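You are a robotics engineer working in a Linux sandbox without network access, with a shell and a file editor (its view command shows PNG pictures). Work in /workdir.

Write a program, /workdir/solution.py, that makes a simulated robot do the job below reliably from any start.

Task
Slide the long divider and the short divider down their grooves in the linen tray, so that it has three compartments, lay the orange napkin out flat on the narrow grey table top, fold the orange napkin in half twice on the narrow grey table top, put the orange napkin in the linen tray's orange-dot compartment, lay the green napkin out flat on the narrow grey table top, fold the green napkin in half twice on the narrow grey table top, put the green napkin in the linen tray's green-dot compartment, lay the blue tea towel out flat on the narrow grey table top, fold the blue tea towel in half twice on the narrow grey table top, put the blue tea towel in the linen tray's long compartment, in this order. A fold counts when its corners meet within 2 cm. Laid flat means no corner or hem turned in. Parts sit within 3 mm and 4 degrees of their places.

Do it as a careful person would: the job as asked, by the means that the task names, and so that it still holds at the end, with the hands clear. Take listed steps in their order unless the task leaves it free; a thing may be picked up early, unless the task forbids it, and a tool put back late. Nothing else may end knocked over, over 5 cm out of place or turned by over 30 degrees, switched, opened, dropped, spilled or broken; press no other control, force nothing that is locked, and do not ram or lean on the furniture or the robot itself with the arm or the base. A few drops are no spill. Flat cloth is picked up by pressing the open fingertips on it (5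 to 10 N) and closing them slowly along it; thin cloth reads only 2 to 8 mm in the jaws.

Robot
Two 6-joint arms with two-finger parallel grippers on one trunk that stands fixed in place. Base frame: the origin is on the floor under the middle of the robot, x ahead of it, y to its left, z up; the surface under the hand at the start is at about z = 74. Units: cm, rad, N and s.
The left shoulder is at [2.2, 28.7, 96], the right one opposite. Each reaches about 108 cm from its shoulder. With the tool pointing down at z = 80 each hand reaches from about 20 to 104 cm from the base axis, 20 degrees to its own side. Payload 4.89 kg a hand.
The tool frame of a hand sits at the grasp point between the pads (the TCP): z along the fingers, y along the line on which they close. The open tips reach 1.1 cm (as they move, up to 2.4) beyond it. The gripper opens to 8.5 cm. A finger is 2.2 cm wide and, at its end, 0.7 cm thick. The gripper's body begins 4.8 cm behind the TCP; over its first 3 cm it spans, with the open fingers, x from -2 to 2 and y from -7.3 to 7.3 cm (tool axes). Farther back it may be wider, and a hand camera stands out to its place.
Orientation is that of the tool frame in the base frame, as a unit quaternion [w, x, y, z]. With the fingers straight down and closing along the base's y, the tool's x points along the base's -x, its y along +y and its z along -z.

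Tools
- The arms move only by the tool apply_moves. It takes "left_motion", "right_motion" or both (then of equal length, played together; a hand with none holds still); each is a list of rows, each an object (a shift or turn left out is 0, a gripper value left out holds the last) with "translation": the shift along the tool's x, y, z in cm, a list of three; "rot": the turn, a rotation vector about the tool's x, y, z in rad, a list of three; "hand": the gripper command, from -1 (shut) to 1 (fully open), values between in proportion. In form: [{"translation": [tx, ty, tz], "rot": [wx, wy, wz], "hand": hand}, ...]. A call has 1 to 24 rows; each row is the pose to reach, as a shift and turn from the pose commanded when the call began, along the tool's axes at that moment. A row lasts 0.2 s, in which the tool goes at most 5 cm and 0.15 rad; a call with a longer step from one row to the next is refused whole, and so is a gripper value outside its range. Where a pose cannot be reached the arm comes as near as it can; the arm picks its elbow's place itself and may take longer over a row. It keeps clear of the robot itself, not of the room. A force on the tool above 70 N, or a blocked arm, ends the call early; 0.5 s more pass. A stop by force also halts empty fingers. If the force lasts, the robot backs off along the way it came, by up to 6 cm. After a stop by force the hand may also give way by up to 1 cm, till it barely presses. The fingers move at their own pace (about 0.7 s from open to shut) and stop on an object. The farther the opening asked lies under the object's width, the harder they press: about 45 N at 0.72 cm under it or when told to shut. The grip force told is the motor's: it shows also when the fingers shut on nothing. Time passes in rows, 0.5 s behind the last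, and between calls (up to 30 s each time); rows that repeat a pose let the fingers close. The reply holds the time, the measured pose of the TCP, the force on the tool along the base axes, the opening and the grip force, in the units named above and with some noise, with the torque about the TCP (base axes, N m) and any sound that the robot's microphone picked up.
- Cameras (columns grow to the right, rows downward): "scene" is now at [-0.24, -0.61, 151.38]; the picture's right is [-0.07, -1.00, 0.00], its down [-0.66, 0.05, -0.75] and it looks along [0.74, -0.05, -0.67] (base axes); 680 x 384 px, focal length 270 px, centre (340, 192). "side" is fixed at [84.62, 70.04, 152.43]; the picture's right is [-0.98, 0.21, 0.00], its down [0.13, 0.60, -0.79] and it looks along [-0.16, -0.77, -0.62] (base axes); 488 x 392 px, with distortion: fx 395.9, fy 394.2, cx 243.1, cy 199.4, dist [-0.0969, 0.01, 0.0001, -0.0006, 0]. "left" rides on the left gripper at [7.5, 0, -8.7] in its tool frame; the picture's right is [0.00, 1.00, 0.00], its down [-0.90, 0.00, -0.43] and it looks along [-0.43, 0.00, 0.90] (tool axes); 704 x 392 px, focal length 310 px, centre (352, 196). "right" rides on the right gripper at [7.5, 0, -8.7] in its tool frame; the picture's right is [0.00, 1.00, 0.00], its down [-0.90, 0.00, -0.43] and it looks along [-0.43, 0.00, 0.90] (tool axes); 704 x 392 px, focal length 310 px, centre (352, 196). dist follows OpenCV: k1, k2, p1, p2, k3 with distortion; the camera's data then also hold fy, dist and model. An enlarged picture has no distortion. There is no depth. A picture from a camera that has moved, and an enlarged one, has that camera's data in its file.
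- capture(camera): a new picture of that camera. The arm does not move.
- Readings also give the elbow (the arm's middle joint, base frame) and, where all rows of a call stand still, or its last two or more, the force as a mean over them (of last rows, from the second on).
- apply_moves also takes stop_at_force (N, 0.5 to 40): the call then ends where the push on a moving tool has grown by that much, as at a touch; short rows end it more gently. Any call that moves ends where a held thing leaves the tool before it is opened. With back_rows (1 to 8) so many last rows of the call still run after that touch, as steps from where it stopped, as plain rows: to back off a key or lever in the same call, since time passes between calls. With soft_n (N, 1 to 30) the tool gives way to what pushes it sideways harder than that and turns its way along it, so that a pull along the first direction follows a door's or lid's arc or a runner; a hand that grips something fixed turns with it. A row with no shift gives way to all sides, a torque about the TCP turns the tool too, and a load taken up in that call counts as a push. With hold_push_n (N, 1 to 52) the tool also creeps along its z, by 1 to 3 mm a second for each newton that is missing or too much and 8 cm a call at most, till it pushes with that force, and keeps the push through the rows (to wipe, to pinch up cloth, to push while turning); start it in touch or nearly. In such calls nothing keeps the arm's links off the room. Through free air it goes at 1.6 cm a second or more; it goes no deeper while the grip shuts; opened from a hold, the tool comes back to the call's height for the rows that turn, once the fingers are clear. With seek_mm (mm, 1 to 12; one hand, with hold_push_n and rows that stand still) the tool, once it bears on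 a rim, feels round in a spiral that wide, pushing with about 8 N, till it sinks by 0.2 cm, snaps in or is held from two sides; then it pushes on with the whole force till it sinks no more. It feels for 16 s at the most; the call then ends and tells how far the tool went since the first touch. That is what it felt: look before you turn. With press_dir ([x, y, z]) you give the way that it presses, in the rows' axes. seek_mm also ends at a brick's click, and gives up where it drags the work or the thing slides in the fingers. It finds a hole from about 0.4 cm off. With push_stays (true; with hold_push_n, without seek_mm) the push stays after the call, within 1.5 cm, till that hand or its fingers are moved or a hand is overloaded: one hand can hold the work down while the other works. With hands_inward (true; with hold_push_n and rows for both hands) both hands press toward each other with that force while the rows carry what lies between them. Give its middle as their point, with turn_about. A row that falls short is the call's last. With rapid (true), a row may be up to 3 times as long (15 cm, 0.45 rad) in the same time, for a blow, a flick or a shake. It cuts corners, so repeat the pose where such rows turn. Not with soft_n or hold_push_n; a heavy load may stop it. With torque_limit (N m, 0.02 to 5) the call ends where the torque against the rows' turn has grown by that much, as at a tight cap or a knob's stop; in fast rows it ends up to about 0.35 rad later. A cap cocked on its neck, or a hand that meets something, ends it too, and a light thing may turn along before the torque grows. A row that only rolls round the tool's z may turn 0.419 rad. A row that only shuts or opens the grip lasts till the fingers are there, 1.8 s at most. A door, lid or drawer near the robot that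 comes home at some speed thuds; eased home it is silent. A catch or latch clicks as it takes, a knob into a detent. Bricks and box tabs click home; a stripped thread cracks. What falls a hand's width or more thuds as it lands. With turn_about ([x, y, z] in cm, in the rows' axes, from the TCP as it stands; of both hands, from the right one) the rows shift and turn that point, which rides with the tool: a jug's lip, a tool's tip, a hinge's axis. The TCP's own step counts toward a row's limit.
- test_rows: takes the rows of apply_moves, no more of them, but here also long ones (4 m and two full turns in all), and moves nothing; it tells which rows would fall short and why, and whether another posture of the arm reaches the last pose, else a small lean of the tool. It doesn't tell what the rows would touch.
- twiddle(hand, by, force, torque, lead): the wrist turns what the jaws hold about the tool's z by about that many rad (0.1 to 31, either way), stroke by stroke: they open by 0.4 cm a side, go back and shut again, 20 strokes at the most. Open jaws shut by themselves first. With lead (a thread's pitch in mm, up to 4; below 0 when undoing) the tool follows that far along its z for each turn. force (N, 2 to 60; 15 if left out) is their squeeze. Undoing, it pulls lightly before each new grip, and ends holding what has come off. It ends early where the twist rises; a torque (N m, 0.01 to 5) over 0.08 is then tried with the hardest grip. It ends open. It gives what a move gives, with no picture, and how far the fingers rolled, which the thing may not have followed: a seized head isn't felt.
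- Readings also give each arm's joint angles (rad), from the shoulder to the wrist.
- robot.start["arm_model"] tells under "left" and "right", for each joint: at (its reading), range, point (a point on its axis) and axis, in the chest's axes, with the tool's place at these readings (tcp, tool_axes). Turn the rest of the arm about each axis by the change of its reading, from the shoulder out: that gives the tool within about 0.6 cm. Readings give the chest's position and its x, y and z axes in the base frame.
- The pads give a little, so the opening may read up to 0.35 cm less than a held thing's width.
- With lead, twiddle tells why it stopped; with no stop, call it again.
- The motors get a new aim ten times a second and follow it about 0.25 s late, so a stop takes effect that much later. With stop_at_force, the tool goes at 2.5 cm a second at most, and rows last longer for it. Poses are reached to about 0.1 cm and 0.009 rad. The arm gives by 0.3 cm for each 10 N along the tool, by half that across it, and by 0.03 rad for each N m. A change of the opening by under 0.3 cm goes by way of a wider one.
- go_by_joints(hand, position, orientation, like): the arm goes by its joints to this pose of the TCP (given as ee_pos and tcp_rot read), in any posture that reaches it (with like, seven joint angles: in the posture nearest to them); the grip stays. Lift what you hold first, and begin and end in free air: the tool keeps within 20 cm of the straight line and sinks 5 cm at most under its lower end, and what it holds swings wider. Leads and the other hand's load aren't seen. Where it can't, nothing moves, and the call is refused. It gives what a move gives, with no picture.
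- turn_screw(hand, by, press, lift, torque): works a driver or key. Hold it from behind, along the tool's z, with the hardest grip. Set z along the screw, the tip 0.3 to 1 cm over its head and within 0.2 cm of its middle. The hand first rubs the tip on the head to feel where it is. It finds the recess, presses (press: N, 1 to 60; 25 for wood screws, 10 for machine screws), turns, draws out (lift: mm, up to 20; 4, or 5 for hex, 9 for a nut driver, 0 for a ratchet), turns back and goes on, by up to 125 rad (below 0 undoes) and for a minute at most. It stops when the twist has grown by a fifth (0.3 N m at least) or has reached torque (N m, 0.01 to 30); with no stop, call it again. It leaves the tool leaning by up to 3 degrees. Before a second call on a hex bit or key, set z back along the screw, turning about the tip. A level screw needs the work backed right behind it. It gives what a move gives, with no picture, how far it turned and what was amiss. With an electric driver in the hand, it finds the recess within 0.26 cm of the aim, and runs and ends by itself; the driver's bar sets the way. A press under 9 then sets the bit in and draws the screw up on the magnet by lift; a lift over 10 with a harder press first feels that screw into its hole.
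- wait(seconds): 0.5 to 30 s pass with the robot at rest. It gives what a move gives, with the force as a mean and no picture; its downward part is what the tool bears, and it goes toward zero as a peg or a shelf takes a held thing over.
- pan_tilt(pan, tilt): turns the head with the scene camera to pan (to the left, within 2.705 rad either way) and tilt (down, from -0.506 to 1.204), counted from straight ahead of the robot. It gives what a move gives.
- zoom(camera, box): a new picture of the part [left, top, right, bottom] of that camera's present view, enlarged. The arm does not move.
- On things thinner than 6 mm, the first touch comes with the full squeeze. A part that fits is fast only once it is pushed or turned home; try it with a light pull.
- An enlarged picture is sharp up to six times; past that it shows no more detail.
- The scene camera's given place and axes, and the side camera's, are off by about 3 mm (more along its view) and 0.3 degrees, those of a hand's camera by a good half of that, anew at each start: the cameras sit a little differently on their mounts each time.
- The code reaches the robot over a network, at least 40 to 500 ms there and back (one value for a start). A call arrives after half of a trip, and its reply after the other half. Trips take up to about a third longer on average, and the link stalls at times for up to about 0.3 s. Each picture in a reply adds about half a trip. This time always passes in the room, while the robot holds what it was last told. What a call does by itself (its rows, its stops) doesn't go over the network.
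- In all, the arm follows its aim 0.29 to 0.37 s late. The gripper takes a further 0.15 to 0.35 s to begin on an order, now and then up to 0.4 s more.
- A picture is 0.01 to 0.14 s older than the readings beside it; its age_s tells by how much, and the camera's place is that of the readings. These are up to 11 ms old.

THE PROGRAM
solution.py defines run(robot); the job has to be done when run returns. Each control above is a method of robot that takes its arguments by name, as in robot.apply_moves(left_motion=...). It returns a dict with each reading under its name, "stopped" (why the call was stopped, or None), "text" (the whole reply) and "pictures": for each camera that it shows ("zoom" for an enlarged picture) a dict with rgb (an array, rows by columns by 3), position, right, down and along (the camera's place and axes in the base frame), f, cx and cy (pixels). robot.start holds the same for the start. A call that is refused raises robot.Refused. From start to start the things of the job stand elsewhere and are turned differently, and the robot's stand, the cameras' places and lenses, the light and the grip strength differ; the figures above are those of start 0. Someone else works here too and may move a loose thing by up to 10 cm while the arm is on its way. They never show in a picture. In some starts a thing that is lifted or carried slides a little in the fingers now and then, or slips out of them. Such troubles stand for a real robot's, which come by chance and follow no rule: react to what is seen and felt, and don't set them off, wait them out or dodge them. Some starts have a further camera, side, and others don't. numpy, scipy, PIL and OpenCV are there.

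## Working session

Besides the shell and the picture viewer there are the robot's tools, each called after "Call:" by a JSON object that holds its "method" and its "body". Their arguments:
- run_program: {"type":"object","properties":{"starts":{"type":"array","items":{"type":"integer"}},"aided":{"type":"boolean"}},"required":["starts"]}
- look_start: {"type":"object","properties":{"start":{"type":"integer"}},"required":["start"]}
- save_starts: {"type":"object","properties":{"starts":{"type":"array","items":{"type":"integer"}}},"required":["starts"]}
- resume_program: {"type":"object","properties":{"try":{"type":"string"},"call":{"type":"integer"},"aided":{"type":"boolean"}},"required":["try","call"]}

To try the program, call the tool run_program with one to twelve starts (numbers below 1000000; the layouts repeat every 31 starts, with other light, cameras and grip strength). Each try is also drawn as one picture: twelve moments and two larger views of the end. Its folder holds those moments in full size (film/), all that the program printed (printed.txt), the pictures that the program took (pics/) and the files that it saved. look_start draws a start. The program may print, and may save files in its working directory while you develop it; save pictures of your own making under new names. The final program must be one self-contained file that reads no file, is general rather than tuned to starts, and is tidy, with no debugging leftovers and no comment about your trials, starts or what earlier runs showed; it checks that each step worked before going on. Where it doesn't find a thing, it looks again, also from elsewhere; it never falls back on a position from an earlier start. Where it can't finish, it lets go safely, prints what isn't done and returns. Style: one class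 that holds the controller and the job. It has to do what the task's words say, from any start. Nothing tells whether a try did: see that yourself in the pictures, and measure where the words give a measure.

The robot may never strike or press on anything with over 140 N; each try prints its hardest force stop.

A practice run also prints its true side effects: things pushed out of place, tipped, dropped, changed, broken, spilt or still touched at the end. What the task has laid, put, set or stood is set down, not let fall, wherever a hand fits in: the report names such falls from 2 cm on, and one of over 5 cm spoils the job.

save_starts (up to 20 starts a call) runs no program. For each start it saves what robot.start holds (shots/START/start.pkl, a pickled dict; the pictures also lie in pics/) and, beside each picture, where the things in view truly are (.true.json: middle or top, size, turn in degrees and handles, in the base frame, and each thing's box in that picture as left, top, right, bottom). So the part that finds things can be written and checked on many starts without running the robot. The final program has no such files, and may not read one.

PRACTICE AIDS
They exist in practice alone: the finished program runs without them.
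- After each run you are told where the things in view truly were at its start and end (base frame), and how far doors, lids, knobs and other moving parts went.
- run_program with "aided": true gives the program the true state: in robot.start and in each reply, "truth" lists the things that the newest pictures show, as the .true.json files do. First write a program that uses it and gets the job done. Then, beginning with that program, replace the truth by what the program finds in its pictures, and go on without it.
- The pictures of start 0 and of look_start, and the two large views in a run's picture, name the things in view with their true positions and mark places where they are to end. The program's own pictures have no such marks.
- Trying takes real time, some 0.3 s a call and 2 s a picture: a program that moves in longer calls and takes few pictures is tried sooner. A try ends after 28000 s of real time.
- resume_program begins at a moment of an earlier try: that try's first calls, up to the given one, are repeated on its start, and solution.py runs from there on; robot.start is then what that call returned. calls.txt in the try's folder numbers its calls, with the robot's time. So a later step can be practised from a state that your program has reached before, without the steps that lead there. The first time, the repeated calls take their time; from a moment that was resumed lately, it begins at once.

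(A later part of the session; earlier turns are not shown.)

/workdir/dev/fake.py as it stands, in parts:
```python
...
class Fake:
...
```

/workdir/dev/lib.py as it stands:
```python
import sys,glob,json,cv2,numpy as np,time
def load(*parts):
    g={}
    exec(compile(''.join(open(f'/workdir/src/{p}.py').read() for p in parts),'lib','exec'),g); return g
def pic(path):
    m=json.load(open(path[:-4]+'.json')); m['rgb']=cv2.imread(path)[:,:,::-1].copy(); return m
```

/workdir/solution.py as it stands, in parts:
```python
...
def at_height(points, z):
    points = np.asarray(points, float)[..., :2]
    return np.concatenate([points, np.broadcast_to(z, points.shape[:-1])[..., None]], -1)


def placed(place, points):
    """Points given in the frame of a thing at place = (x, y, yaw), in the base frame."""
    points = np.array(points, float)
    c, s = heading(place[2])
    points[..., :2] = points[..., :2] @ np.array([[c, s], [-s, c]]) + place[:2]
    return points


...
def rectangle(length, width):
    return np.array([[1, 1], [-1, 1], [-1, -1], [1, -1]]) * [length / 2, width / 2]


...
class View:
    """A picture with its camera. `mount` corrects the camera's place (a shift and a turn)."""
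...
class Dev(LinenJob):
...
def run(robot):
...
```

```bash
cd /workdir; cat > /tmp/t.py <<'E'
import sys; sys.path.insert(0,'/workdir/dev')
import fake,importlib.util,os,numpy as np,glob,time
sp=importlib.util.spec_from_file_location('sol','/workdir/solution.py'); m=importlib.util.module_from_spec(sp); sp.loader.exec_module(m)
os.makedirs('/tmp/fake',exist_ok=True); os.chdir('/tmp/fake')
from lib import pic
P={h:pic(glob.glob(f'/workdir/runs/007_start0/p00{n}*.png')[0]) for h,n in (('left',1),('right',2))}
m.View.hide_spheres=lambda *a:None
orig=m.Dev.view_cloth
for k in (14,16):
    f=fake.Fake(k); f.start['pictures'].update(P)
    cnt=[0]
    def vc(self,cloth,y):
        sh=orig(self,cloth,y); cnt[0]+=1
        if cnt[0]>1:
            sh.box=lambda:(np.array([80,y,0.05]),np.array([28.,28])); sh.area=780
            for t in f.start['truth']:
                if t['name']==cloth.name: t['corners']=m.at_height(m.placed(np.array([82,y,0.05]),m.rectangle(*cloth.size)),74.1).tolist()
            self.t0=time.time()-990
        return sh
    m.Dev.view_cloth=vc
    m.run(f); print(os.popen("grep -E 'TEST|TROUBLE|spread' log.txt | cut -c1-150 | head -22; grep -A22 Traceback log.txt | tail -6; wc -l tests.jsonl").read())
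E
python3 /tmp/t.py
```

```text
  19.8     0 c10 p2 spread 1 5 1 1 -1
  47.0   990 c24 p6 TEST 1 1 5 1 1 [[-45, 4.0, 3.0], [-45, 2.2, 3.0]]
  65.6   990 c37 p9 TEST 2 0 9 0 0 [[45, 2.2, 6.0], [90, 1.5, 4.5]]
  79.8   990 c48 p13 TEST 3 0 5 1 0 [[90, 3.1, 3.0], [-45, 3.1, 4.5]]
  95.2   990 c59 p16 TEST 4 1 9 1 0 [[90, 1.5, 6.0], [0, 1.0, 6.0]]
 113.0   991 c72 p20 TEST 5 2 5 0 2 [[90, 2.3, 6.0], [90, 1.5, 3.0]]
 127.4   991 c83 p23 TEST 6 1 5 0 0 [[-45, 3.1, 6.0], [90, 2.3, 6.0]]
 144.2   991 c95 p27 TEST 7 1 5 0 0 [[90, 3.1, 3.0], [-45, 3.1, 6.0]]
 162.0   991 c106 p30 TEST 8 2 9 0 1 [[90, 1.5, 4.5], [0, 3.0, 3.0]]
 178.4   991 c119 p34 TEST 9 2 9 0 1 [[90, 3.1, 4.5], [90, 2.3, 6.0]]
 195.2   991 c131 p37 TEST 10 1 5 0 0 [[0, 3.0, 4.5], [45, 3.1, 6.0]]
 211.0   991 c143 p41 TEST 11 1 5 0 2 [[0, 1.0, 4.5], [45, 3.1, 3.0]]
 226.6   992 c154 p44 TEST 12 1 5 0 2 [[-45, 3.1, 6.0], [45, 4.0, 3.0]]
 244.4   992 c166 p48 TEST 13 1 9 0 2 [[90, 2.3, 6.0], [45, 2.2, 4.5]]
 260.0   992 c177 p51 TEST 14 1 5 0 1 [[90, 2.3, 4.5], [90, 3.1, 4.5]]
 278.0   992 c190 p55 TEST 15 1 9 1 1 [[0, 3.0, 3.0], [90, 3.1, 4.5]]
 297.4   992 c203 p58 TEST 16 0 9 0 2 [[0, 2.0, 6.0], [45, 4.0, 3.0]]
 310.4   992 c214 p62 TEST 17 1 5 0 1 [[0, 1.0, 4.5], [90, 1.5, 4.5]]
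 328.4   992 c226 p65 TEST 18 1 5 0 1 [[90, 2.3, 6.0], [45, 2.2, 4.5]]
 346.6   993 c239 p69 TEST 19 2 9 1 0 [[0, 1.0, 3.0], [45, 2.2, 4.5]]
 360.8   993 c251 p72 TEST 20 1 5 0 2 [[45, 2.2, 3.0], [0, 3.0, 3.0]]
 374.8   993 c263 p76 TEST 21 1 5 0 1 [[90, 2.3, 4.5], [90, 1.5, 4.5]]
130 tests.jsonl

  42.4     0 c19 p2 spread 3 5 1 0 1
  71.2   990 c33 p6 TEST 1 2 5 1 0 [[45, 4.0, 3.0], [90, 2.3, 3.0]]
  85.4   990 c45 p9 TEST 2 1 9 0 0 [[90, 3.1, 4.5], [0, 1.0, 6.0]]
 101.0   990 c57 p13 TEST 3 2 9 0 2 [[0, 2.0, 6.0], [45, 4.0, 6.0]]
 114.4   991 c68 p16 TEST 4 2 9 0 1 [[0, 1.0, 4.5], [90, 3.1, 6.0]]
 131.2   991 c81 p20 TEST 5 0 5 1 1 [[90, 2.3, 3.0], [90, 1.5, 3.0]]
 147.8   991 c93 p23 TEST 6 0 9 0 2 [[45, 4.0, 6.0], [-45, 2.2, 6.0]]
 159.8   991 c104 p27 TEST 7 1 9 0 2 [[90, 2.3, 3.0], [-45, 2.2, 6.0]]
 175.6   991 c115 p30 TEST 8 2 5 0 0 [[-45, 3.1, 6.0], [-45, 2.2, 3.0]]
 189.2   991 c127 p34 TEST 9 1 5 0 1 [[90, 1.5, 3.0], [90, 3.1, 3.0]]
 205.4   991 c139 p37 TEST 10 2 9 0 1 [[-45, 2.2, 3.0], [90, 3.1, 6.0]]
 222.2   992 c152 p41 TEST 11 0 9 1 2 [[-45, 3.1, 3.0], [90, 1.5, 6.0]]
 236.4   992 c163 p44 TEST 12 1 5 0 1 [[45, 3.1, 3.0], [90, 1.5, 4.5]]
 254.4   992 c176 p48 TEST 13 2 9 1 2 [[90, 1.5, 4.5], [90, 3.1, 6.0]]
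 270.0   992 c188 p51 TEST 14 1 9 0 1 [[90, 3.1, 4.5], [90, 3.1, 4.5]]
 288.0   992 c201 p55 TEST 15 1 9 1 2 [[-45, 4.0, 3.0], [-45, 4.0, 6.0]]
 307.0   992 c213 p58 TEST 16 1 9 1 0 [[0, 1.0, 4.5], [0, 1.0, 3.0]]
 323.0   992 c226 p62 TEST 17 1 9 0 1 [[-45, 4.0, 3.0], [90, 2.3, 6.0]]
 341.0   993 c238 p65 TEST 18 1 9 1 0 [[45, 3.1, 4.5], [90, 2.3, 3.0]]
 357.8   993 c251 p69 TEST 19 0 9 1 2 [[90, 3.1, 4.5], [45, 4.0, 6.0]]
 371.0   993 c262 p72 TEST 20 2 9 0 1 [[0, 1.0, 3.0], [90, 1.5, 6.0]]
 387.0   993 c275 p76 TEST 21 2 5 1 1 [[90, 1.5, 4.5], [90, 1.5, 4.5]]
136 tests.jsonl
```

Call:
{"method": "run_program", "body": {"starts": [14,45,76,107,0,31,62,93,16,47,17,48], "aided": true}}

```text
start 14: the program ran to its end; ended at 299 s after 48 calls; force stops 0; side effects: green napkin on the floor; picture: runs/012_start14/film.png
truly, at the start (base frame, cm): linen tray middle [83.1, -60.2, 76.5], turned -174.0 degrees; long divider middle [66.5, -19.1, 76.9], turned -7.0 degrees; short divider middle [70.2, -19.6, 76.9], turned -7.0 degrees; orange napkin middle [82.4, -20.7, 75.9]; narrow grey table top top [83.3, -27.0, 74.0], turned -90.0 degrees; linen tray's orange-dot compartment top [93.4, -68.1, 74.6], turned -174.0 degrees; green napkin middle [74.5, 22.8, 75.8]; linen tray's green-dot compartment top [91.7, -50.3, 74.6], turned -174.0 degrees; blue tea towel middle [88.2, 5.3, 76.0]; linen tray's long compartment top [74.1, -61.1, 74.6], turned -174.0 degrees; divider stand middle [68.5, -19.4, 74.8], turned -7.0 degrees
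truly, at the end (base frame, cm): linen tray middle [83.1, -60.2, 76.5], turned -174.0 degrees; long divider middle [66.5, -19.1, 76.9], turned -7.0 degrees; short divider middle [70.2, -19.6, 76.9], turned -7.0 degrees; orange napkin middle [82.8, -21.5, 75.8]; narrow grey table top top [83.3, -27.0, 74.0], turned -90.0 degrees; linen tray's orange-dot compartment top [93.4, -68.1, 74.6], turned -174.0 degrees; green napkin middle [97.8, 40.7, 2.3]; linen tray's green-dot compartment top [91.7, -50.3, 74.6], turned -174.0 degrees; blue tea towel middle [82.6, -58.6, 77.4]; linen tray's long compartment top [74.1, -61.1, 74.6], turned -174.0 degrees; divider stand middle [68.5, -19.4, 74.8], turned -7.0 degrees

start 45: the program ran to its end; ended at 276 s after 71 calls; force stops 0; side effects: none; picture: runs/012_start45/film.png
truly, at the start (base frame, cm): linen tray middle [83.1, -60.2, 76.5], turned -174.0 degrees; long divider middle [66.5, -19.1, 76.9], turned -7.0 degrees; short divider middle [70.2, -19.6, 76.9], turned -7.0 degrees; orange napkin middle [82.4, -20.7, 75.9]; narrow grey table top top [83.3, -27.0, 74.0], turned -90.0 degrees; linen tray's orange-dot compartment top [93.4, -68.1, 74.6], turned -174.0 degrees; green napkin middle [74.5, 22.8, 75.8]; linen tray's green-dot compartment top [91.7, -50.3, 74.6], turned -174.0 degrees; blue tea towel middle [88.2, 5.3, 76.0]; linen tray's long compartment top [74.1, -61.1, 74.6], turned -174.0 degrees; divider stand middle [68.5, -19.4, 74.8], turned -7.0 degrees
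truly, at the end (base frame, cm): linen tray middle [83.1, -60.2, 76.5], turned -174.0 degrees; long divider middle [66.5, -19.1, 76.9], turned -7.0 degrees; short divider middle [70.2, -19.6, 76.9], turned -7.0 degrees; orange napkin middle [82.4, -20.7, 75.9]; narrow grey table top top [83.3, -27.0, 74.0], turned -90.0 degrees; linen tray's orange-dot compartment top [93.4, -68.1, 74.6], turned -174.0 degrees; green napkin middle [72.3, 21.2, 74.3]; linen tray's green-dot compartment top [91.7, -50.3, 74.6], turned -174.0 degrees; blue tea towel middle [82.4, -60.1, 77.7]; linen tray's long compartment top [74.1, -61.1, 74.6], turned -174.0 degrees; divider stand middle [68.5, -19.4, 74.8], turned -7.0 degrees

start 76: the program ran to its end; ended at 294 s after 81 calls; force stops 0; side effects: none; picture: runs/012_start76/film.png
truly, at the start (base frame, cm): linen tray middle [83.1, -60.2, 76.5], turned -174.0 degrees; long divider middle [66.5, -19.1, 76.9], turned -7.0 degrees; short divider middle [70.2, -19.6, 76.9], turned -7.0 degrees; orange napkin middle [82.4, -20.7, 75.9]; narrow grey table top top [83.3, -27.0, 74.0], turned -90.0 degrees; linen tray's orange-dot compartment top [93.4, -68.1, 74.6], turned -174.0 degrees; green napkin middle [74.5, 22.8, 75.8]; linen tray's green-dot compartment top [91.7, -50.3, 74.6], turned -174.0 degrees; blue tea towel middle [88.2, 5.3, 76.0]; linen tray's long compartment top [74.1, -61.1, 74.6], turned -174.0 degrees; door middle [5.0, -97.2, 99.9], turned to 0.0 degrees (shut 0.0, open 100.0)
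truly, at the end (base frame, cm): linen tray middle [83.1, -60.2, 76.5], turned -174.0 degrees; long divider middle [66.5, -19.1, 76.9], turned -7.0 degrees; short divider middle [70.2, -19.6, 76.9], turned -7.0 degrees; orange napkin middle [82.8, -21.9, 75.6]; narrow grey table top top [83.3, -27.0, 74.0], turned -90.0 degrees; linen tray's orange-dot compartment top [93.4, -68.1, 74.6], turned -174.0 degrees; green napkin middle [73.1, 20.2, 74.3]; linen tray's green-dot compartment top [91.7, -50.3, 74.6], turned -174.0 degrees; blue tea towel middle [81.8, -56.9, 76.8]; linen tray's long compartment top [74.1, -61.1, 74.6], turned -174.0 degrees; divider stand middle [68.5, -19.4, 74.8], turned -7.0 degrees
truly, parts that move: door turns from 0 (shut) to 100 (open) degrees: 0 at the start, 0 to 0 on the way, 0 at the end

start 107: the program ran to its end; ended at 299 s after 84 calls; force stops 0; side effects: none; picture: runs/012_start107/film.png
truly, at the start (base frame, cm): linen tray middle [83.1, -60.2, 76.5], turned -174.0 degrees; long divider middle [66.5, -19.1, 76.9], turned -7.0 degrees; short divider middle [70.2, -19.6, 76.9], turned -7.0 degrees; orange napkin middle [82.4, -20.7, 75.9]; narrow grey table top top [83.3, -27.0, 74.0], turned -90.0 degrees; linen tray's orange-dot compartment top [93.4, -68.1, 74.6], turned -174.0 degrees; green napkin middle [74.5, 22.8, 75.8]; linen tray's green-dot compartment top [91.7, -50.3, 74.6], turned -174.0 degrees; blue tea towel middle [88.2, 5.3, 76.0]; linen tray's long compartment top [74.1, -61.1, 74.6], turned -174.0 degrees; divider stand middle [68.5, -19.4, 74.8], turned -7.0 degrees
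truly, at the end (base frame, cm): linen tray middle [83.1, -60.2, 76.5], turned -174.0 degrees; long divider middle [66.5, -19.1, 76.9], turned -7.0 degrees; short divider middle [70.2, -19.6, 76.9], turned -7.0 degrees; orange napkin middle [82.7, -22.1, 75.7]; narrow grey table top top [83.3, -27.0, 74.0], turned -90.0 degrees; linen tray's orange-dot compartment top [93.4, -68.1, 74.6], turned -174.0 degrees; green napkin middle [74.4, 19.6, 74.1]; linen tray's green-dot compartment top [91.7, -50.3, 74.6], turned -174.0 degrees; blue tea towel middle [81.8, -59.2, 77.1]; linen tray's long compartment top [74.1, -61.1, 74.6], turned -174.0 degrees; divider stand middle [68.5, -19.4, 74.8], turned -7.0 degrees

start 0: the program ran to its end; ended at 208 s after 31 calls; force stops 0; side effects: green napkin on the floor; picture: runs/012_start0/film.png
truly, at the start (base frame, cm): linen tray middle [81.7, -57.0, 76.5], turned -89.0 degrees; long divider middle [66.7, -13.8, 76.9], turned 1.0 degrees; short divider middle [70.4, -13.7, 76.9], turned 1.0 degrees; orange napkin middle [85.6, -17.9, 76.0]; narrow grey table top top [83.3, -27.0, 74.0], turned -90.0 degrees; linen tray's orange-dot compartment top [90.5, -47.4, 74.6], turned -89.0 degrees; green napkin middle [74.5, 22.8, 75.8]; linen tray's green-dot compartment top [72.6, -47.7, 74.6], turned -89.0 degrees; blue tea towel middle [88.2, 5.3, 76.0]; linen tray's long compartment top [81.9, -66.1, 74.6], turned -89.0 degrees; divider stand middle [68.7, -13.7, 74.8], turned 1.0 degrees
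truly, at the end (base frame, cm): linen tray middle [81.7, -57.0, 76.5], turned -89.0 degrees; long divider middle [65.6, -14.7, 76.9], turned 24.0 degrees; short divider middle [69.0, -13.3, 76.9], turned 23.0 degrees; orange napkin middle [85.5, -18.9, 76.0]; narrow grey table top top [83.3, -27.0, 74.0], turned -90.0 degrees; linen tray's orange-dot compartment top [90.5, -47.4, 74.6], turned -89.0 degrees; green napkin middle [67.5, 47.3, 1.1]; linen tray's green-dot compartment top [72.6, -47.7, 74.6], turned -89.0 degrees; blue tea towel middle [80.7, -56.7, 76.8]; linen tray's long compartment top [81.9, -66.1, 74.6], turned -89.0 degrees; divider stand middle [67.4, -13.9, 74.8], turned 23.0 degrees

start 31: the program ran to its end; ended at 172 s after 43 calls; force stops 0; side effects: green napkin on the floor; picture: runs/012_start31/film.png
truly, at the start (base frame, cm): linen tray middle [81.7, -57.0, 76.5], turned -89.0 degrees; long divider middle [66.7, -13.8, 76.9], turned 1.0 degrees; short divider middle [70.4, -13.7, 76.9], turned 1.0 degrees; orange napkin middle [85.6, -17.9, 76.0]; narrow grey table top top [83.3, -27.0, 74.0], turned -90.0 degrees; linen tray's orange-dot compartment top [90.5, -47.4, 74.6], turned -89.0 degrees; green napkin middle [74.5, 22.8, 75.8]; linen tray's green-dot compartment top [72.6, -47.7, 74.6], turned -89.0 degrees; blue tea towel middle [88.2, 5.3, 76.0]; linen tray's long compartment top [81.9, -66.1, 74.6], turned -89.0 degrees; divider stand middle [68.7, -13.7, 74.8], turned 1.0 degrees
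truly, at the end (base frame, cm): linen tray middle [81.7, -57.0, 76.5], turned -89.0 degrees; long divider middle [66.7, -13.8, 76.9], turned 1.0 degrees; short divider middle [70.4, -13.7, 76.9], turned 1.0 degrees; orange napkin middle [85.5, -18.1, 76.0]; narrow grey table top top [83.3, -27.0, 74.0], turned -90.0 degrees; linen tray's orange-dot compartment top [90.5, -47.4, 74.6], turned -89.0 degrees; green napkin middle [101.4, 40.7, 3.3]; linen tray's green-dot compartment top [72.6, -47.7, 74.6], turned -89.0 degrees; blue tea towel middle [80.6, -56.4, 77.4]; linen tray's long compartment top [81.9, -66.1, 74.6], turned -89.0 degrees; divider stand middle [68.7, -13.7, 74.8], turned 1.0 degrees

start 62: the program ran to its end; ended at 275 s after 89 calls; force stops 0; side effects: none; picture: runs/012_start62/film.png
truly, at the start (base frame, cm): linen tray middle [81.7, -57.0, 76.5], turned -89.0 degrees; long divider middle [66.7, -13.8, 76.9], turned 1.0 degrees; short divider middle [70.4, -13.7, 76.9], turned 1.0 degrees; orange napkin middle [85.6, -17.9, 76.0]; narrow grey table top top [83.3, -27.0, 74.0], turned -90.0 degrees; linen tray's orange-dot compartment top [90.5, -47.4, 74.6], turned -89.0 degrees; green napkin middle [74.5, 22.8, 75.8]; linen tray's green-dot compartment top [72.6, -47.7, 74.6], turned -89.0 degrees; blue tea towel middle [88.2, 5.3, 76.0]; linen tray's long compartment top [81.9, -66.1, 74.6], turned -89.0 degrees; divider stand middle [68.7, -13.7, 74.8], turned 1.0 degrees; door middle [5.0, -97.2, 99.9], turned to 0.0 degrees (shut 0.0, open 100.0)
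truly, at the end (base frame, cm): linen tray middle [81.7, -57.0, 76.5], turned -89.0 degrees; long divider middle [66.7, -13.8, 76.9], turned 1.0 degrees; short divider middle [70.4, -13.7, 76.9], turned 1.0 degrees; orange napkin middle [85.6, -18.0, 75.9]; narrow grey table top top [83.3, -27.0, 74.0], turned -90.0 degrees; linen tray's orange-dot compartment top [90.5, -47.4, 74.6], turned -89.0 degrees; green napkin middle [72.8, 20.2, 74.3]; linen tray's green-dot compartment top [72.6, -47.7, 74.6], turned -89.0 degrees; blue tea towel middle [81.1, -55.8, 77.9]; linen tray's long compartment top [81.9, -66.1, 74.6], turned -89.0 degrees; divider stand middle [68.7, -13.7, 74.8], turned 1.0 degrees
truly, parts that move: door turns from 0 (shut) to 100 (open) degrees: 0 at the start, 0 to 0 on the way, 0 at the end

start 93: the program ran to its end; ended at 235 s after 48 calls; force stops 0; side effects: none; picture: runs/012_start93/film.png
truly, at the start (base frame, cm): linen tray middle [81.7, -57.0, 76.5], turned -89.0 degrees; long divider middle [66.7, -13.8, 76.9], turned 1.0 degrees; short divider middle [70.4, -13.7, 76.9], turned 1.0 degrees; orange napkin middle [85.6, -17.9, 76.0]; narrow grey table top top [83.3, -27.0, 74.0], turned -90.0 degrees; linen tray's orange-dot compartment top [90.5, -47.4, 74.6], turned -89.0 degrees; green napkin middle [74.5, 22.8, 75.8]; linen tray's green-dot compartment top [72.6, -47.7, 74.6], turned -89.0 degrees; blue tea towel middle [88.2, 5.3, 76.0]; linen tray's long compartment top [81.9, -66.1, 74.6], turned -89.0 degrees; divider stand middle [68.7, -13.7, 74.8], turned 1.0 degrees
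truly, at the end (base frame, cm): linen tray middle [81.7, -57.0, 76.5], turned -89.0 degrees; long divider middle [66.7, -13.8, 76.9], turned 1.0 degrees; short divider middle [70.4, -13.7, 76.9], turned 1.0 degrees; orange napkin middle [85.7, -17.9, 76.0]; narrow grey table top top [83.3, -27.0, 74.0], turned -90.0 degrees; linen tray's orange-dot compartment top [90.5, -47.4, 74.6], turned -89.0 degrees; green napkin middle [86.2, 1.5, 74.8]; linen tray's green-dot compartment top [72.6, -47.7, 74.6], turned -89.0 degrees; blue tea towel middle [81.3, -56.2, 77.0]; linen tray's long compartment top [81.9, -66.1, 74.6], turned -89.0 degrees; divider stand middle [68.7, -13.7, 74.8], turned 1.0 degrees

start 16: the program ran to its end; ended at 220 s after 66 calls; force stops 0; side effects: none; picture: runs/012_start16/film.png
truly, at the start (base frame, cm): linen tray middle [82.5, -59.1, 76.5], turned -94.0 degrees; long divider middle [66.5, -14.3, 76.9], turned -2.0 degrees; short divider middle [70.2, -14.4, 76.9], turned -2.0 degrees; orange napkin middle [83.2, -17.8, 75.9]; narrow grey table top top [83.3, -27.0, 74.0], turned -90.0 degrees; linen tray's orange-dot compartment top [92.0, -50.2, 74.6], turned -94.0 degrees; green napkin middle [74.5, 22.8, 75.8]; linen tray's green-dot compartment top [74.1, -49.1, 74.6], turned -94.0 degrees; blue tea towel middle [88.2, 5.3, 76.0]; linen tray's long compartment top [81.9, -68.1, 74.6], turned -94.0 degrees; divider stand middle [68.5, -14.3, 74.8], turned -2.0 degrees
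truly, at the end (base frame, cm): linen tray middle [82.5, -59.1, 76.5], turned -94.0 degrees; long divider middle [76.4, -58.8, 77.5], turned -2.0 degrees; short divider middle [80.1, -59.2, 77.5], turned -2.0 degrees; orange napkin middle [91.9, -50.6, 77.2]; narrow grey table top top [83.3, -27.0, 74.0], turned -90.0 degrees; linen tray's orange-dot compartment top [92.0, -50.2, 74.6], turned -94.0 degrees; green napkin middle [90.8, -66.6, 77.5]; linen tray's green-dot compartment top [74.1, -49.1, 74.6], turned -94.0 degrees; blue tea towel middle [82.3, 25.3, 74.8]; linen tray's long compartment top [81.9, -68.1, 74.6], turned -94.0 degrees

start 47: the program ran to its end; ended at 162 s after 46 calls; force stops 0; side effects: none; picture: runs/012_start47/film.png
truly, at the start (base frame, cm): linen tray middle [82.5, -59.1, 76.5], turned -94.0 degrees; long divider middle [66.5, -14.3, 76.9], turned -2.0 degrees; short divider middle [70.2, -14.4, 76.9], turned -2.0 degrees; orange napkin middle [83.2, -17.8, 75.9]; narrow grey table top top [83.3, -27.0, 74.0], turned -90.0 degrees; linen tray's orange-dot compartment top [92.0, -50.2, 74.6], turned -94.0 degrees; green napkin middle [74.5, 22.8, 75.8]; linen tray's green-dot compartment top [74.1, -49.1, 74.6], turned -94.0 degrees; blue tea towel middle [88.2, 5.3, 76.0]; linen tray's long compartment top [81.9, -68.1, 74.6], turned -94.0 degrees; divider stand middle [68.5, -14.3, 74.8], turned -2.0 degrees
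truly, at the end (base frame, cm): linen tray middle [82.5, -59.1, 76.5], turned -94.0 degrees; long divider middle [76.5, -58.8, 77.5], turned -2.0 degrees; short divider middle [80.2, -59.6, 77.5], turned -3.0 degrees; orange napkin middle [92.1, -51.4, 77.3]; narrow grey table top top [83.3, -27.0, 74.0], turned -90.0 degrees; linen tray's orange-dot compartment top [92.0, -50.2, 74.6], turned -94.0 degrees; green napkin middle [90.4, -67.1, 77.4]; linen tray's green-dot compartment top [74.1, -49.1, 74.6], turned -94.0 degrees; blue tea towel middle [94.8, 3.3, 74.4]; linen tray's long compartment top [81.9, -68.1, 74.6], turned -94.0 degrees

start 17: the program ran to its end; ended at 179 s after 59 calls; force stops 0; side effects: none; picture: runs/012_start17/film.png
truly, at the start (base frame, cm): linen tray middle [81.8, -58.0, 76.5], turned -87.0 degrees; long divider middle [64.6, -15.4, 76.9], turned 6.0 degrees; short divider middle [68.3, -15.1, 76.9], turned 6.0 degrees; orange napkin middle [86.5, -22.8, 76.0]; narrow grey table top top [83.3, -27.0, 74.0], turned -90.0 degrees; linen tray's orange-dot compartment top [90.2, -48.1, 74.6], turned -87.0 degrees; green napkin middle [74.5, 22.8, 75.8]; linen tray's green-dot compartment top [72.4, -49.0, 74.6], turned -87.0 degrees; blue tea towel middle [88.2, 5.3, 76.0]; linen tray's long compartment top [82.2, -67.0, 74.6], turned -87.0 degrees; divider stand middle [66.6, -15.2, 74.8], turned 6.0 degrees
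truly, at the end (base frame, cm): linen tray middle [81.8, -58.0, 76.5], turned -87.0 degrees; long divider middle [76.3, -58.0, 77.5], turned 6.0 degrees; short divider middle [80.0, -57.9, 77.5], turned 6.0 degrees; orange napkin middle [91.0, -50.3, 76.7]; narrow grey table top top [83.3, -27.0, 74.0], turned -90.0 degrees; linen tray's orange-dot compartment top [90.2, -48.1, 74.6], turned -87.0 degrees; green napkin middle [90.9, -66.9, 77.7]; linen tray's green-dot compartment top [72.4, -49.0, 74.6], turned -87.0 degrees; blue tea towel middle [95.7, 1.1, 75.1]; linen tray's long compartment top [82.2, -67.0, 74.6], turned -87.0 degrees

start 48: the program ran to its end; ended at 218 s after 80 calls; force stops 0; side effects: none; picture: runs/012_start48/film.png
truly, at the start (base frame, cm): linen tray middle [81.8, -58.0, 76.5], turned -87.0 degrees; long divider middle [64.6, -15.4, 76.9], turned 6.0 degrees; short divider middle [68.3, -15.1, 76.9], turned 6.0 degrees; orange napkin middle [86.5, -22.8, 76.0]; narrow grey table top top [83.3, -27.0, 74.0], turned -90.0 degrees; linen tray's orange-dot compartment top [90.2, -48.1, 74.6], turned -87.0 degrees; green napkin middle [74.5, 22.8, 75.8]; linen tray's green-dot compartment top [72.4, -49.0, 74.6], turned -87.0 degrees; blue tea towel middle [88.2, 5.3, 76.0]; linen tray's long compartment top [82.2, -67.0, 74.6], turned -87.0 degrees; door middle [5.0, -97.2, 99.9], turned to 0.0 degrees (shut 0.0, open 100.0); divider stand middle [66.6, -15.2, 74.8], turned 6.0 degrees
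truly, at the end (base frame, cm): linen tray middle [81.8, -58.0, 76.5], turned -87.0 degrees; long divider middle [76.3, -57.9, 77.5], turned 6.0 degrees; short divider middle [80.0, -57.5, 77.5], turned 6.0 degrees; orange napkin middle [91.6, -48.3, 77.3]; narrow grey table top top [83.3, -27.0, 74.0], turned -90.0 degrees; linen tray's orange-dot compartment top [90.2, -48.1, 74.6], turned -87.0 degrees; green napkin middle [90.4, -66.3, 77.5]; linen tray's green-dot compartment top [72.4, -49.0, 74.6], turned -87.0 degrees; blue tea towel middle [93.2, -0.2, 74.5]; linen tray's long compartment top [82.2, -67.0, 74.6], turned -87.0 degrees
truly, parts that move: door turns from 0 (shut) to 100 (open) degrees: 0 at the start, 0 to 0 on the way, 0 at the end
```

```bash
cd /workdir; for s in 14 45 0 47; do echo "=== $s"; cut -c1-200 runs/012_start$s/log.txt | grep -v -E " (hang|laid) " | head -44 ; done; wc -l runs/012*/tests.jsonl
```

```text
=== 14
  23.3   114 c10 p2 STATE 0 238.0 [24.82, 14.8] [1.62, 4.27, 3.13, 5.14] [[78.6, 34.3, 74.1], [64.0, 24.1, 74.1], [72.0, 11.4, 74.1], [84.4, 20.6, 74.1]]
  23.3   114 c10 p2 spread 1 5 1 1 -1
  28.0   123 c12 p2 pressed left [66.13, 22.91, 74.67, 0.78, 0.13, -0.27] F [-0.82, 0.18, 2.53] gap 4.56 gf 0.6
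  28.0   123 c12 p2 pressed right [70.7, 13.65, 74.65, 0.51, -0.12, 0.28] F [-0.17, -0.16, 2.18] gap 4.57 gf 0.8
  81.1   297 c13 p2 pinch 54.3 left [66.13, 22.89, 74.67, 0.78, 0.12, -0.27] F [0.14, -0.07, 0.03] gap 0.16 gf 30.6
  81.1   297 c13 p2 pinch 54.3 right [70.75, 13.75, 74.57, 0.51, -0.12, 0.28] F [-0.23, 0.14, 0.11] gap 0.0 gf 25.2
  85.6   319 c16 p2 pressed right [70.94, 14.15, 74.65, 0.51, -0.12, 0.27] F [-0.23, -0.83, 3.64] gap 5.57 gf 0.8
 149.3   585 c17 p2 pinch 64.9 right [70.83, 14.22, 74.77, 0.51, -0.13, 0.27] F [-0.42, 0.48, 1.08] gap 0.16 gf 30.8
 156.2   626 c20 p3 stretched True 18.88 [[96.8, 36.4, 85.9], [96.2, 9.5, 105.1], [99.4, 8.3, 105.3], [98.3, 34.8, 104.5]]
 156.2   626 c20 p3 taut left [97.52, 28.46, 106.07, 0.79, 0.31, -0.36] F [-0.3, -0.6, -0.6] gap 0.16 gf 31.0
 156.2   626 c20 p3 taut right [97.57, 9.58, 106.1, -0.78, 0.63, 0.68] F [-0.1, 0.9, -0.9] gap 0.16 gf 30.8
 165.6   666 c27 p6 STATE 1 615.31 [26.93, 25.99] [1.51, 4.92, 2.15, 2.15] [[85.0, 33.5, 75.0], [60.2, 27.9, 74.2], [61.5, 7.7, 74.1], [84.6, 7.1, 74.1]]
 165.6   666 c27 p6 spread 1 2 1 1 1
 170.3   674 c29 p6 pressed left [83.93, 31.37, 74.17, -0.47, -0.0, 0.0] F [-0.11, 0.0, 0.36] gap 4.52 gf 0.1
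 170.3   674 c29 p6 pressed right [83.11, 8.8, 74.34, 0.69, 0.07, 0.05] F [0.22, 0.01, 0.13] gap 4.51 gf 0.0
 203.5   776 c30 p6 pinch 34.4 left [84.02, 31.39, 74.38, -0.47, -0.0, 0.0] F [0.12, 0.0, -0.02] gap 0.0 gf 24.7
 203.5   776 c30 p6 pinch 34.4 right [83.21, 8.82, 74.48, 0.69, 0.07, 0.05] F [-0.04, -0.04, -0.09] gap 0.01 gf 23.3
 208.0   791 c33 p6 pressed left [83.47, 30.53, 74.15, -0.47, -0.0, -0.0] F [0.05, 0.18, 0.13] gap 5.52 gf 0.0
 208.0   791 c33 p6 pressed right [82.62, 9.53, 74.16, 0.69, 0.07, 0.05] F [0.1, -0.01, -0.38] gap 5.49 gf 0.0
 270.7   993 c34 p6 pinch 63.9 left [83.45, 30.51, 74.6, -0.47, -0.0, -0.0] F [-0.28, -0.18, 2.55] gap 0.21 gf 20.4
 270.7   993 c34 p6 pinch 63.9 right [82.62, 9.54, 74.64, 0.69, 0.07, 0.05] F [-0.07, 0.07, -0.11] gap 0.0 gf 22.0
 275.2  1012 c37 p6 pressed right [81.93, 10.15, 74.15, 0.69, 0.06, 0.04] F [-0.17, -0.26, -0.23] gap 5.47 gf 0.1
 280.3  1032 c38 p6 pinch 6.3 right [82.03, 10.14, 74.56, 0.69, 0.07, 0.04] F [0.14, -0.01, 0.27] gap 0.0 gf 24.8
 287.9  1070 c41 p7 stretched False 39.67 [[65.9, 44.6, 82.9], [60.2, 42.0, 84.0], [59.4, 35.5, 79.9], [67.7, 34.9, 92.3]]
 287.9  1070 c41 p7 taut left [65.14, 38.85, 106.02, -0.79, 0.0, -0.0] F [0.6, 0.3, -0.9] gap 0.21 gf 19.8
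 287.9  1070 c41 p7 taut right [64.91, -0.81, 106.05, 0.79, -0.01, 0.0] F [0.5, -0.2, -0.8] gap 0.0 gf 25.0
 298.0  1121 c48 p10 Traceback (most recent call last):
  File "solution.py", line 1007, in run
    b.tag='state'; shape=b.view_cloth(cloth,at); at=y; b.tag=''; b.mid=shape.centre
                         ~~~~~~~~~~~~^^^^^^^^^^
  File "solution.py", line 783, in view_cloth
    return Shape([self.look(hand) for hand in HANDS], cloth.colour)
  File "solution.py", line 417, in __init__
    raise Trouble(f"no {colour} cloth is in sight")
<run_path>.Trouble: no green cloth is in sight

=== 45
  25.6   119 c10 p2 STATE 0 238.19 [24.85, 14.75] [1.99, 4.33, 3.04, 5.23] [[78.6, 34.3, 74.1], [64.0, 24.1, 74.1], [72.0, 11.4, 74.1], [84.4, 20.6, 74.1]]
  25.6   119 c10 p2 spread 1 5 1 1 -1
  30.0   128 c12 p2 pressed left [66.5, 22.97, 74.67, 0.77, 0.13, -0.27] F [-0.61, 0.22, 1.74] gap 4.53 gf 0.7
  30.0   128 c12 p2 pressed right [70.71, 13.53, 74.62, 0.54, -0.13, 0.27] F [0.6, 0.03, 0.65] gap 4.53 gf 0.1
  87.0   333 c13 p2 pinch 58.2 left [66.48, 22.99, 74.67, 0.77, 0.13, -0.27] F [-0.24, -0.02, 0.0] gap 0.19 gf 29.8
  87.0   333 c13 p2 pinch 58.2 right [70.74, 13.59, 74.68, 0.55, -0.13, 0.28] F [-0.07, -0.12, -0.1] gap 0.0 gf 24.0
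  92.1   355 c16 p2 pressed right [70.91, 14.25, 74.4, 0.55, -0.12, 0.26] F [0.79, -0.43, 4.43] gap 5.6 gf 0.5
 154.3   595 c17 p2 pinch 64.2 right [70.83, 14.26, 74.61, 0.55, -0.13, 0.27] F [-0.75, 1.13, 1.11] gap 0.16 gf 20.3
 161.4   635 c20 p3 stretched True 19.57 [[97.1, 35.7, 86.0], [97.0, 8.8, 105.1], [99.0, 7.6, 105.0], [101.1, 32.9, 85.7]]
 161.4   635 c20 p3 taut left [97.64, 28.72, 106.08, 0.79, 0.31, -0.36] F [-0.3, -1.5, -0.1] gap 0.19 gf 29.7
 161.4   635 c20 p3 taut right [97.58, 9.15, 106.04, -0.78, 0.61, 0.67] F [0.0, 1.3, -0.5] gap 0.16 gf 19.7
 170.9   669 c27 p6 STATE 1 655.5 [27.48, 26.49] [0.3, 5.69, 1.08, 2.76] [[87.4, 35.0, 74.1], [66.6, 34.0, 74.5], [61.3, 7.3, 74.1], [85.3, 8.0, 74.1]]
 170.9   669 c27 p6 TEST 1 1 9 1 2 [[-45, 4.0, 4.5], [45, 2.2, 4.5]]
 176.1   679 c29 p6 pressed left [69.53, 30.76, 74.39, 1.49, -0.0, 0.0] F [-0.12, 0.09, -0.11] gap 4.47 gf 0.0
 176.1   679 c29 p6 pressed right [62.88, 8.52, 74.0, -0.08, 0.0, -0.0] F [0.24, 0.14, -0.13] gap 4.51 gf 0.0
 199.9   753 c30 p6 pinch 25.0 left [69.53, 30.72, 74.57, 1.49, -0.0, 0.0] F [-0.03, 0.02, -0.11] gap 0.01 gf 24.3
 199.9   753 c30 p6 pinch 25.0 right [62.81, 8.59, 74.19, -0.08, 0.0, -0.0] F [-0.15, 0.09, 0.62] gap 1.24 gf 20.3
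 208.8   792 c38 p9 TEST 2 2 5 1 2 [[90, 1.5, 4.5], [90, 1.5, 3.0]]
 212.9   800 c40 p9 pressed left [84.73, 34.03, 74.34, 0.92, -0.0, 0.0] F [0.01, -0.07, 0.26] gap 4.49 gf 0.2
 212.9   800 c40 p9 pressed right [84.46, 8.72, 74.35, -0.77, 0.11, 0.06] F [-0.13, -0.04, 0.23] gap 2.94 gf 0.3
 215.7   807 c41 p9 pinch 3.9 left [84.72, 34.0, 74.58, 0.92, -0.0, 0.0] F [0.06, 0.18, 0.24] gap 0.0 gf 24.0
 215.7   807 c41 p9 pinch 3.9 right [84.46, 8.71, 74.31, -0.77, 0.11, 0.06] F [0.11, 0.13, -0.05] gap 0.0 gf 24.3
 223.8   829 c50 p13 TEST 3 2 5 1 2 [[-45, 2.2, 4.5], [0, 1.0, 3.0]]
 230.4   841 c52 p13 pressed left [63.08, 27.52, 74.39, -1.46, -0.0, 0.01] F [0.34, 0.11, -0.15] gap 4.52 gf 0.1
 230.4   841 c52 p13 pressed right [61.3, 7.54, 74.26, -0.77, -0.0, 0.0] F [0.14, 0.08, 0.28] gap 3.02 gf 0.1
 242.8   885 c53 p13 pinch 13.6 left [62.98, 27.53, 74.61, -1.46, -0.0, 0.01] F [-0.06, -0.1, -0.03] gap 0.19 gf 18.4
 242.8   885 c53 p13 pinch 13.6 right [61.3, 7.49, 74.27, -0.77, -0.0, -0.01] F [-0.12, 0.22, 0.02] gap 0.0 gf 24.5
 255.3   938 c61 p16 TEST 4 0 5 0 2 [[90, 1.5, 4.5], [45, 3.1, 3.0]]
 268.6   978 c63 p16 pinch 8.2 left [83.86, 34.38, 74.15, 0.92, -0.0, 0.0] F [-0.76, 0.24, 4.45] gap 0.24 gf 4.2
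 268.6   978 c63 p16 pinch 8.2 right [83.64, 10.9, 74.26, 0.09, 0.12, 0.07] F [-0.34, -0.68, 4.68] gap 0.01 gf 23.3
=== 0
  24.2   112 c9 p2 STATE 0 240.5 [24.97, 14.88] [2.03, 4.34, 3.15, 5.11] [[78.6, 34.3, 74.1], [64.0, 24.1, 74.1], [72.0, 11.4, 74.1], [84.4, 20.6, 74.1]]
  24.2   112 c9 p2 spread 1 6 1 1 -1
  28.8   121 c11 p2 pressed left [66.0, 23.01, 74.63, 0.65, 0.13, -0.27] F [-1.46, 0.75, 3.41] gap 4.57 gf 1.2
  28.8   121 c11 p2 pressed right [70.49, 13.56, 74.61, 0.6, -0.12, 0.27] F [0.27, -1.04, 3.71] gap 4.57 gf 1.0
  81.2   311 c12 p2 pinch 53.7 left [65.99, 22.96, 74.67, 0.65, 0.13, -0.27] F [-0.02, -0.18, 2.63] gap 0.19 gf 44.9
  81.2   311 c12 p2 pinch 53.7 right [70.43, 13.55, 74.49, 0.6, -0.13, 0.27] F [0.31, -0.05, -0.11] gap 0.0 gf 33.7
  86.1   335 c15 p2 pressed right [70.71, 14.37, 74.51, 0.6, -0.13, 0.27] F [0.28, -0.64, 4.05] gap 5.52 gf 1.5
 135.8   533 c16 p2 pinch 50.9 right [70.71, 14.44, 74.69, 0.6, -0.13, 0.28] F [-0.07, 0.01, 0.13] gap 0.0 gf 36.7
 140.6   553 c19 p2 pressed right [71.11, 14.99, 74.56, 0.61, -0.13, 0.26] F [-0.13, -2.15, 4.86] gap 5.6 gf 1.9
 185.7   732 c20 p2 pinch 46.4 right [71.06, 15.16, 74.51, 0.6, -0.13, 0.27] F [0.14, -0.02, -0.19] gap 0.0 gf 35.9
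 197.6   792 c24 p3 stretched False 39.64 [[94.8, 47.9, 86.6], [92.7, 37.5, 85.6], [103.4, 35.5, 80.4], [104.9, 45.2, 80.9]]
 197.6   792 c24 p3 taut left [97.69, 38.8, 106.03, 0.79, 0.33, -0.31] F [0.1, -0.8, 0.4] gap 0.19 gf 44.9
 197.6   792 c24 p3 taut right [97.71, -0.84, 105.94, -0.78, 0.48, 0.52] F [-0.3, -0.5, -0.4] gap 0.0 gf 36.1
 207.3   840 c31 p6 Traceback (most recent call last):
  File "solution.py", line 1007, in run
    b.tag='state'; shape=b.view_cloth(cloth,at); at=y; b.tag=''; b.mid=shape.centre
                         ~~~~~~~~~~~~^^^^^^^^^^
  File "solution.py", line 783, in view_cloth
    return Shape([self.look(hand) for hand in HANDS], cloth.colour)
  File "solution.py", line 417, in __init__
    raise Trouble(f"no {colour} cloth is in sight")
<run_path>.Trouble: no green cloth is in sight

=== 47
  53.7   205 c19 p2 STATE 0 285.81 [25.17, 16.72] [7.5, 2.61, 3.55, 3.61] [[78.4, 12.4, 74.9], [78.5, 0.8, 77.1], [96.5, -3.5, 74.1], [93.7, 11.6, 74.8]]
  53.7   205 c19 p2 spread 2 5 1 0 1
  58.1   218 c21 p2 pressed left [82.04, 12.54, 74.26, -0.06, 0.01, -0.01] F [-0.36, 0.04, 1.3] gap 4.51 gf 0.3
  58.1   218 c21 p2 pressed right [96.39, -1.23, 74.58, 0.11, 0.32, 0.15] F [-0.12, -0.28, 1.53] gap 4.52 gf 0.2
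 101.7   493 c22 p2 pinch 44.7 left [82.07, 12.51, 74.74, -0.06, -0.0, -0.01] F [-0.74, -0.91, 6.36] gap 0.32 gf 28.7
 101.7   493 c22 p2 pinch 44.7 right [96.33, -1.22, 74.76, 0.1, 0.33, 0.15] F [-0.23, 0.06, 0.64] gap 0.14 gf 43.8
 112.6   577 c26 p3 stretched True 45.86 [[67.3, 22.0, 115.6], [62.8, 24.9, 115.2], [63.4, -24.5, 116.8], [64.2, -23.8, 115.8]]
 112.6   577 c26 p3 taut left [65.01, 23.0, 115.96, -0.78, -0.0, -0.0] F [-0.7, -3.0, 0.7] gap 0.28 gf 27.8
 112.6   577 c26 p3 taut right [65.09, -22.87, 115.97, 0.79, -0.0, 0.0] F [-0.6, 4.0, -1.1] gap 0.14 gf 43.9
 122.7   632 c33 p6 STATE 1 760.25 [29.35, 41.38] [16.32, 5.33, 4.95, 1.18] [[97.8, 24.1, 75.3], [76.7, -5.7, 74.1], [100.4, -22.1, 74.1], [101.5, 21.2, 75.4]]
 122.7   632 c33 p6 spread 0 2 1 0 1
 127.3   645 c35 p6 pressed left [101.79, 20.26, 74.8, -1.2, 0.29, -0.07] F [-1.29, 0.13, 4.63] gap 4.54 gf 0.9
 127.3   645 c35 p6 pressed right [99.99, -20.14, 74.25, -0.16, 0.23, 0.05] F [-0.55, -0.17, 1.18] gap 4.54 gf 0.9
 143.2   737 c36 p6 pinch 17.0 left [101.89, 20.26, 74.78, -1.2, 0.3, -0.07] F [0.6, 0.26, 2.71] gap 0.39 gf 35.9
 143.2   737 c36 p6 pinch 17.0 right [100.0, -20.05, 74.34, -0.16, 0.22, 0.05] F [0.54, 0.9, 2.71] gap 0.2 gf 34.7
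 149.5   787 c39 p7 stretched True 43.76 [[63.2, 25.6, 113.6], [61.9, 25.2, 113.4], [62.7, -22.5, 116.5], [65.6, -21.5, 115.6]]
 149.5   787 c39 p7 taut left [65.19, 21.81, 116.08, -0.78, -0.01, -0.0] F [0.1, -2.8, -0.6] gap 0.36 gf 34.6
 149.5   787 c39 p7 taut right [65.11, -21.95, 115.93, 0.78, -0.0, 0.01] F [1.2, 2.5, 0.1] gap 0.2 gf 33.9
 161.2   852 c46 p10 STATE 2 832.06 [29.36, 42.39] [15.44, 4.41, 3.67, 1.64] [[94.2, 25.2, 74.3], [76.8, -8.7, 74.1], [102.7, -20.4, 75.5], [100.9, 22.5, 74.9]]
    0 runs/012_start0/tests.jsonl
   10 runs/012_start107/tests.jsonl
    0 runs/012_start14/tests.jsonl
    0 runs/012_start16/tests.jsonl
    0 runs/012_start17/tests.jsonl
    0 runs/012_start31/tests.jsonl
    8 runs/012_start45/tests.jsonl
    0 runs/012_start47/tests.jsonl
    0 runs/012_start48/tests.jsonl
    0 runs/012_start62/tests.jsonl
   10 runs/012_start76/tests.jsonl
    0 runs/012_start93/tests.jsonl
   28 total
```

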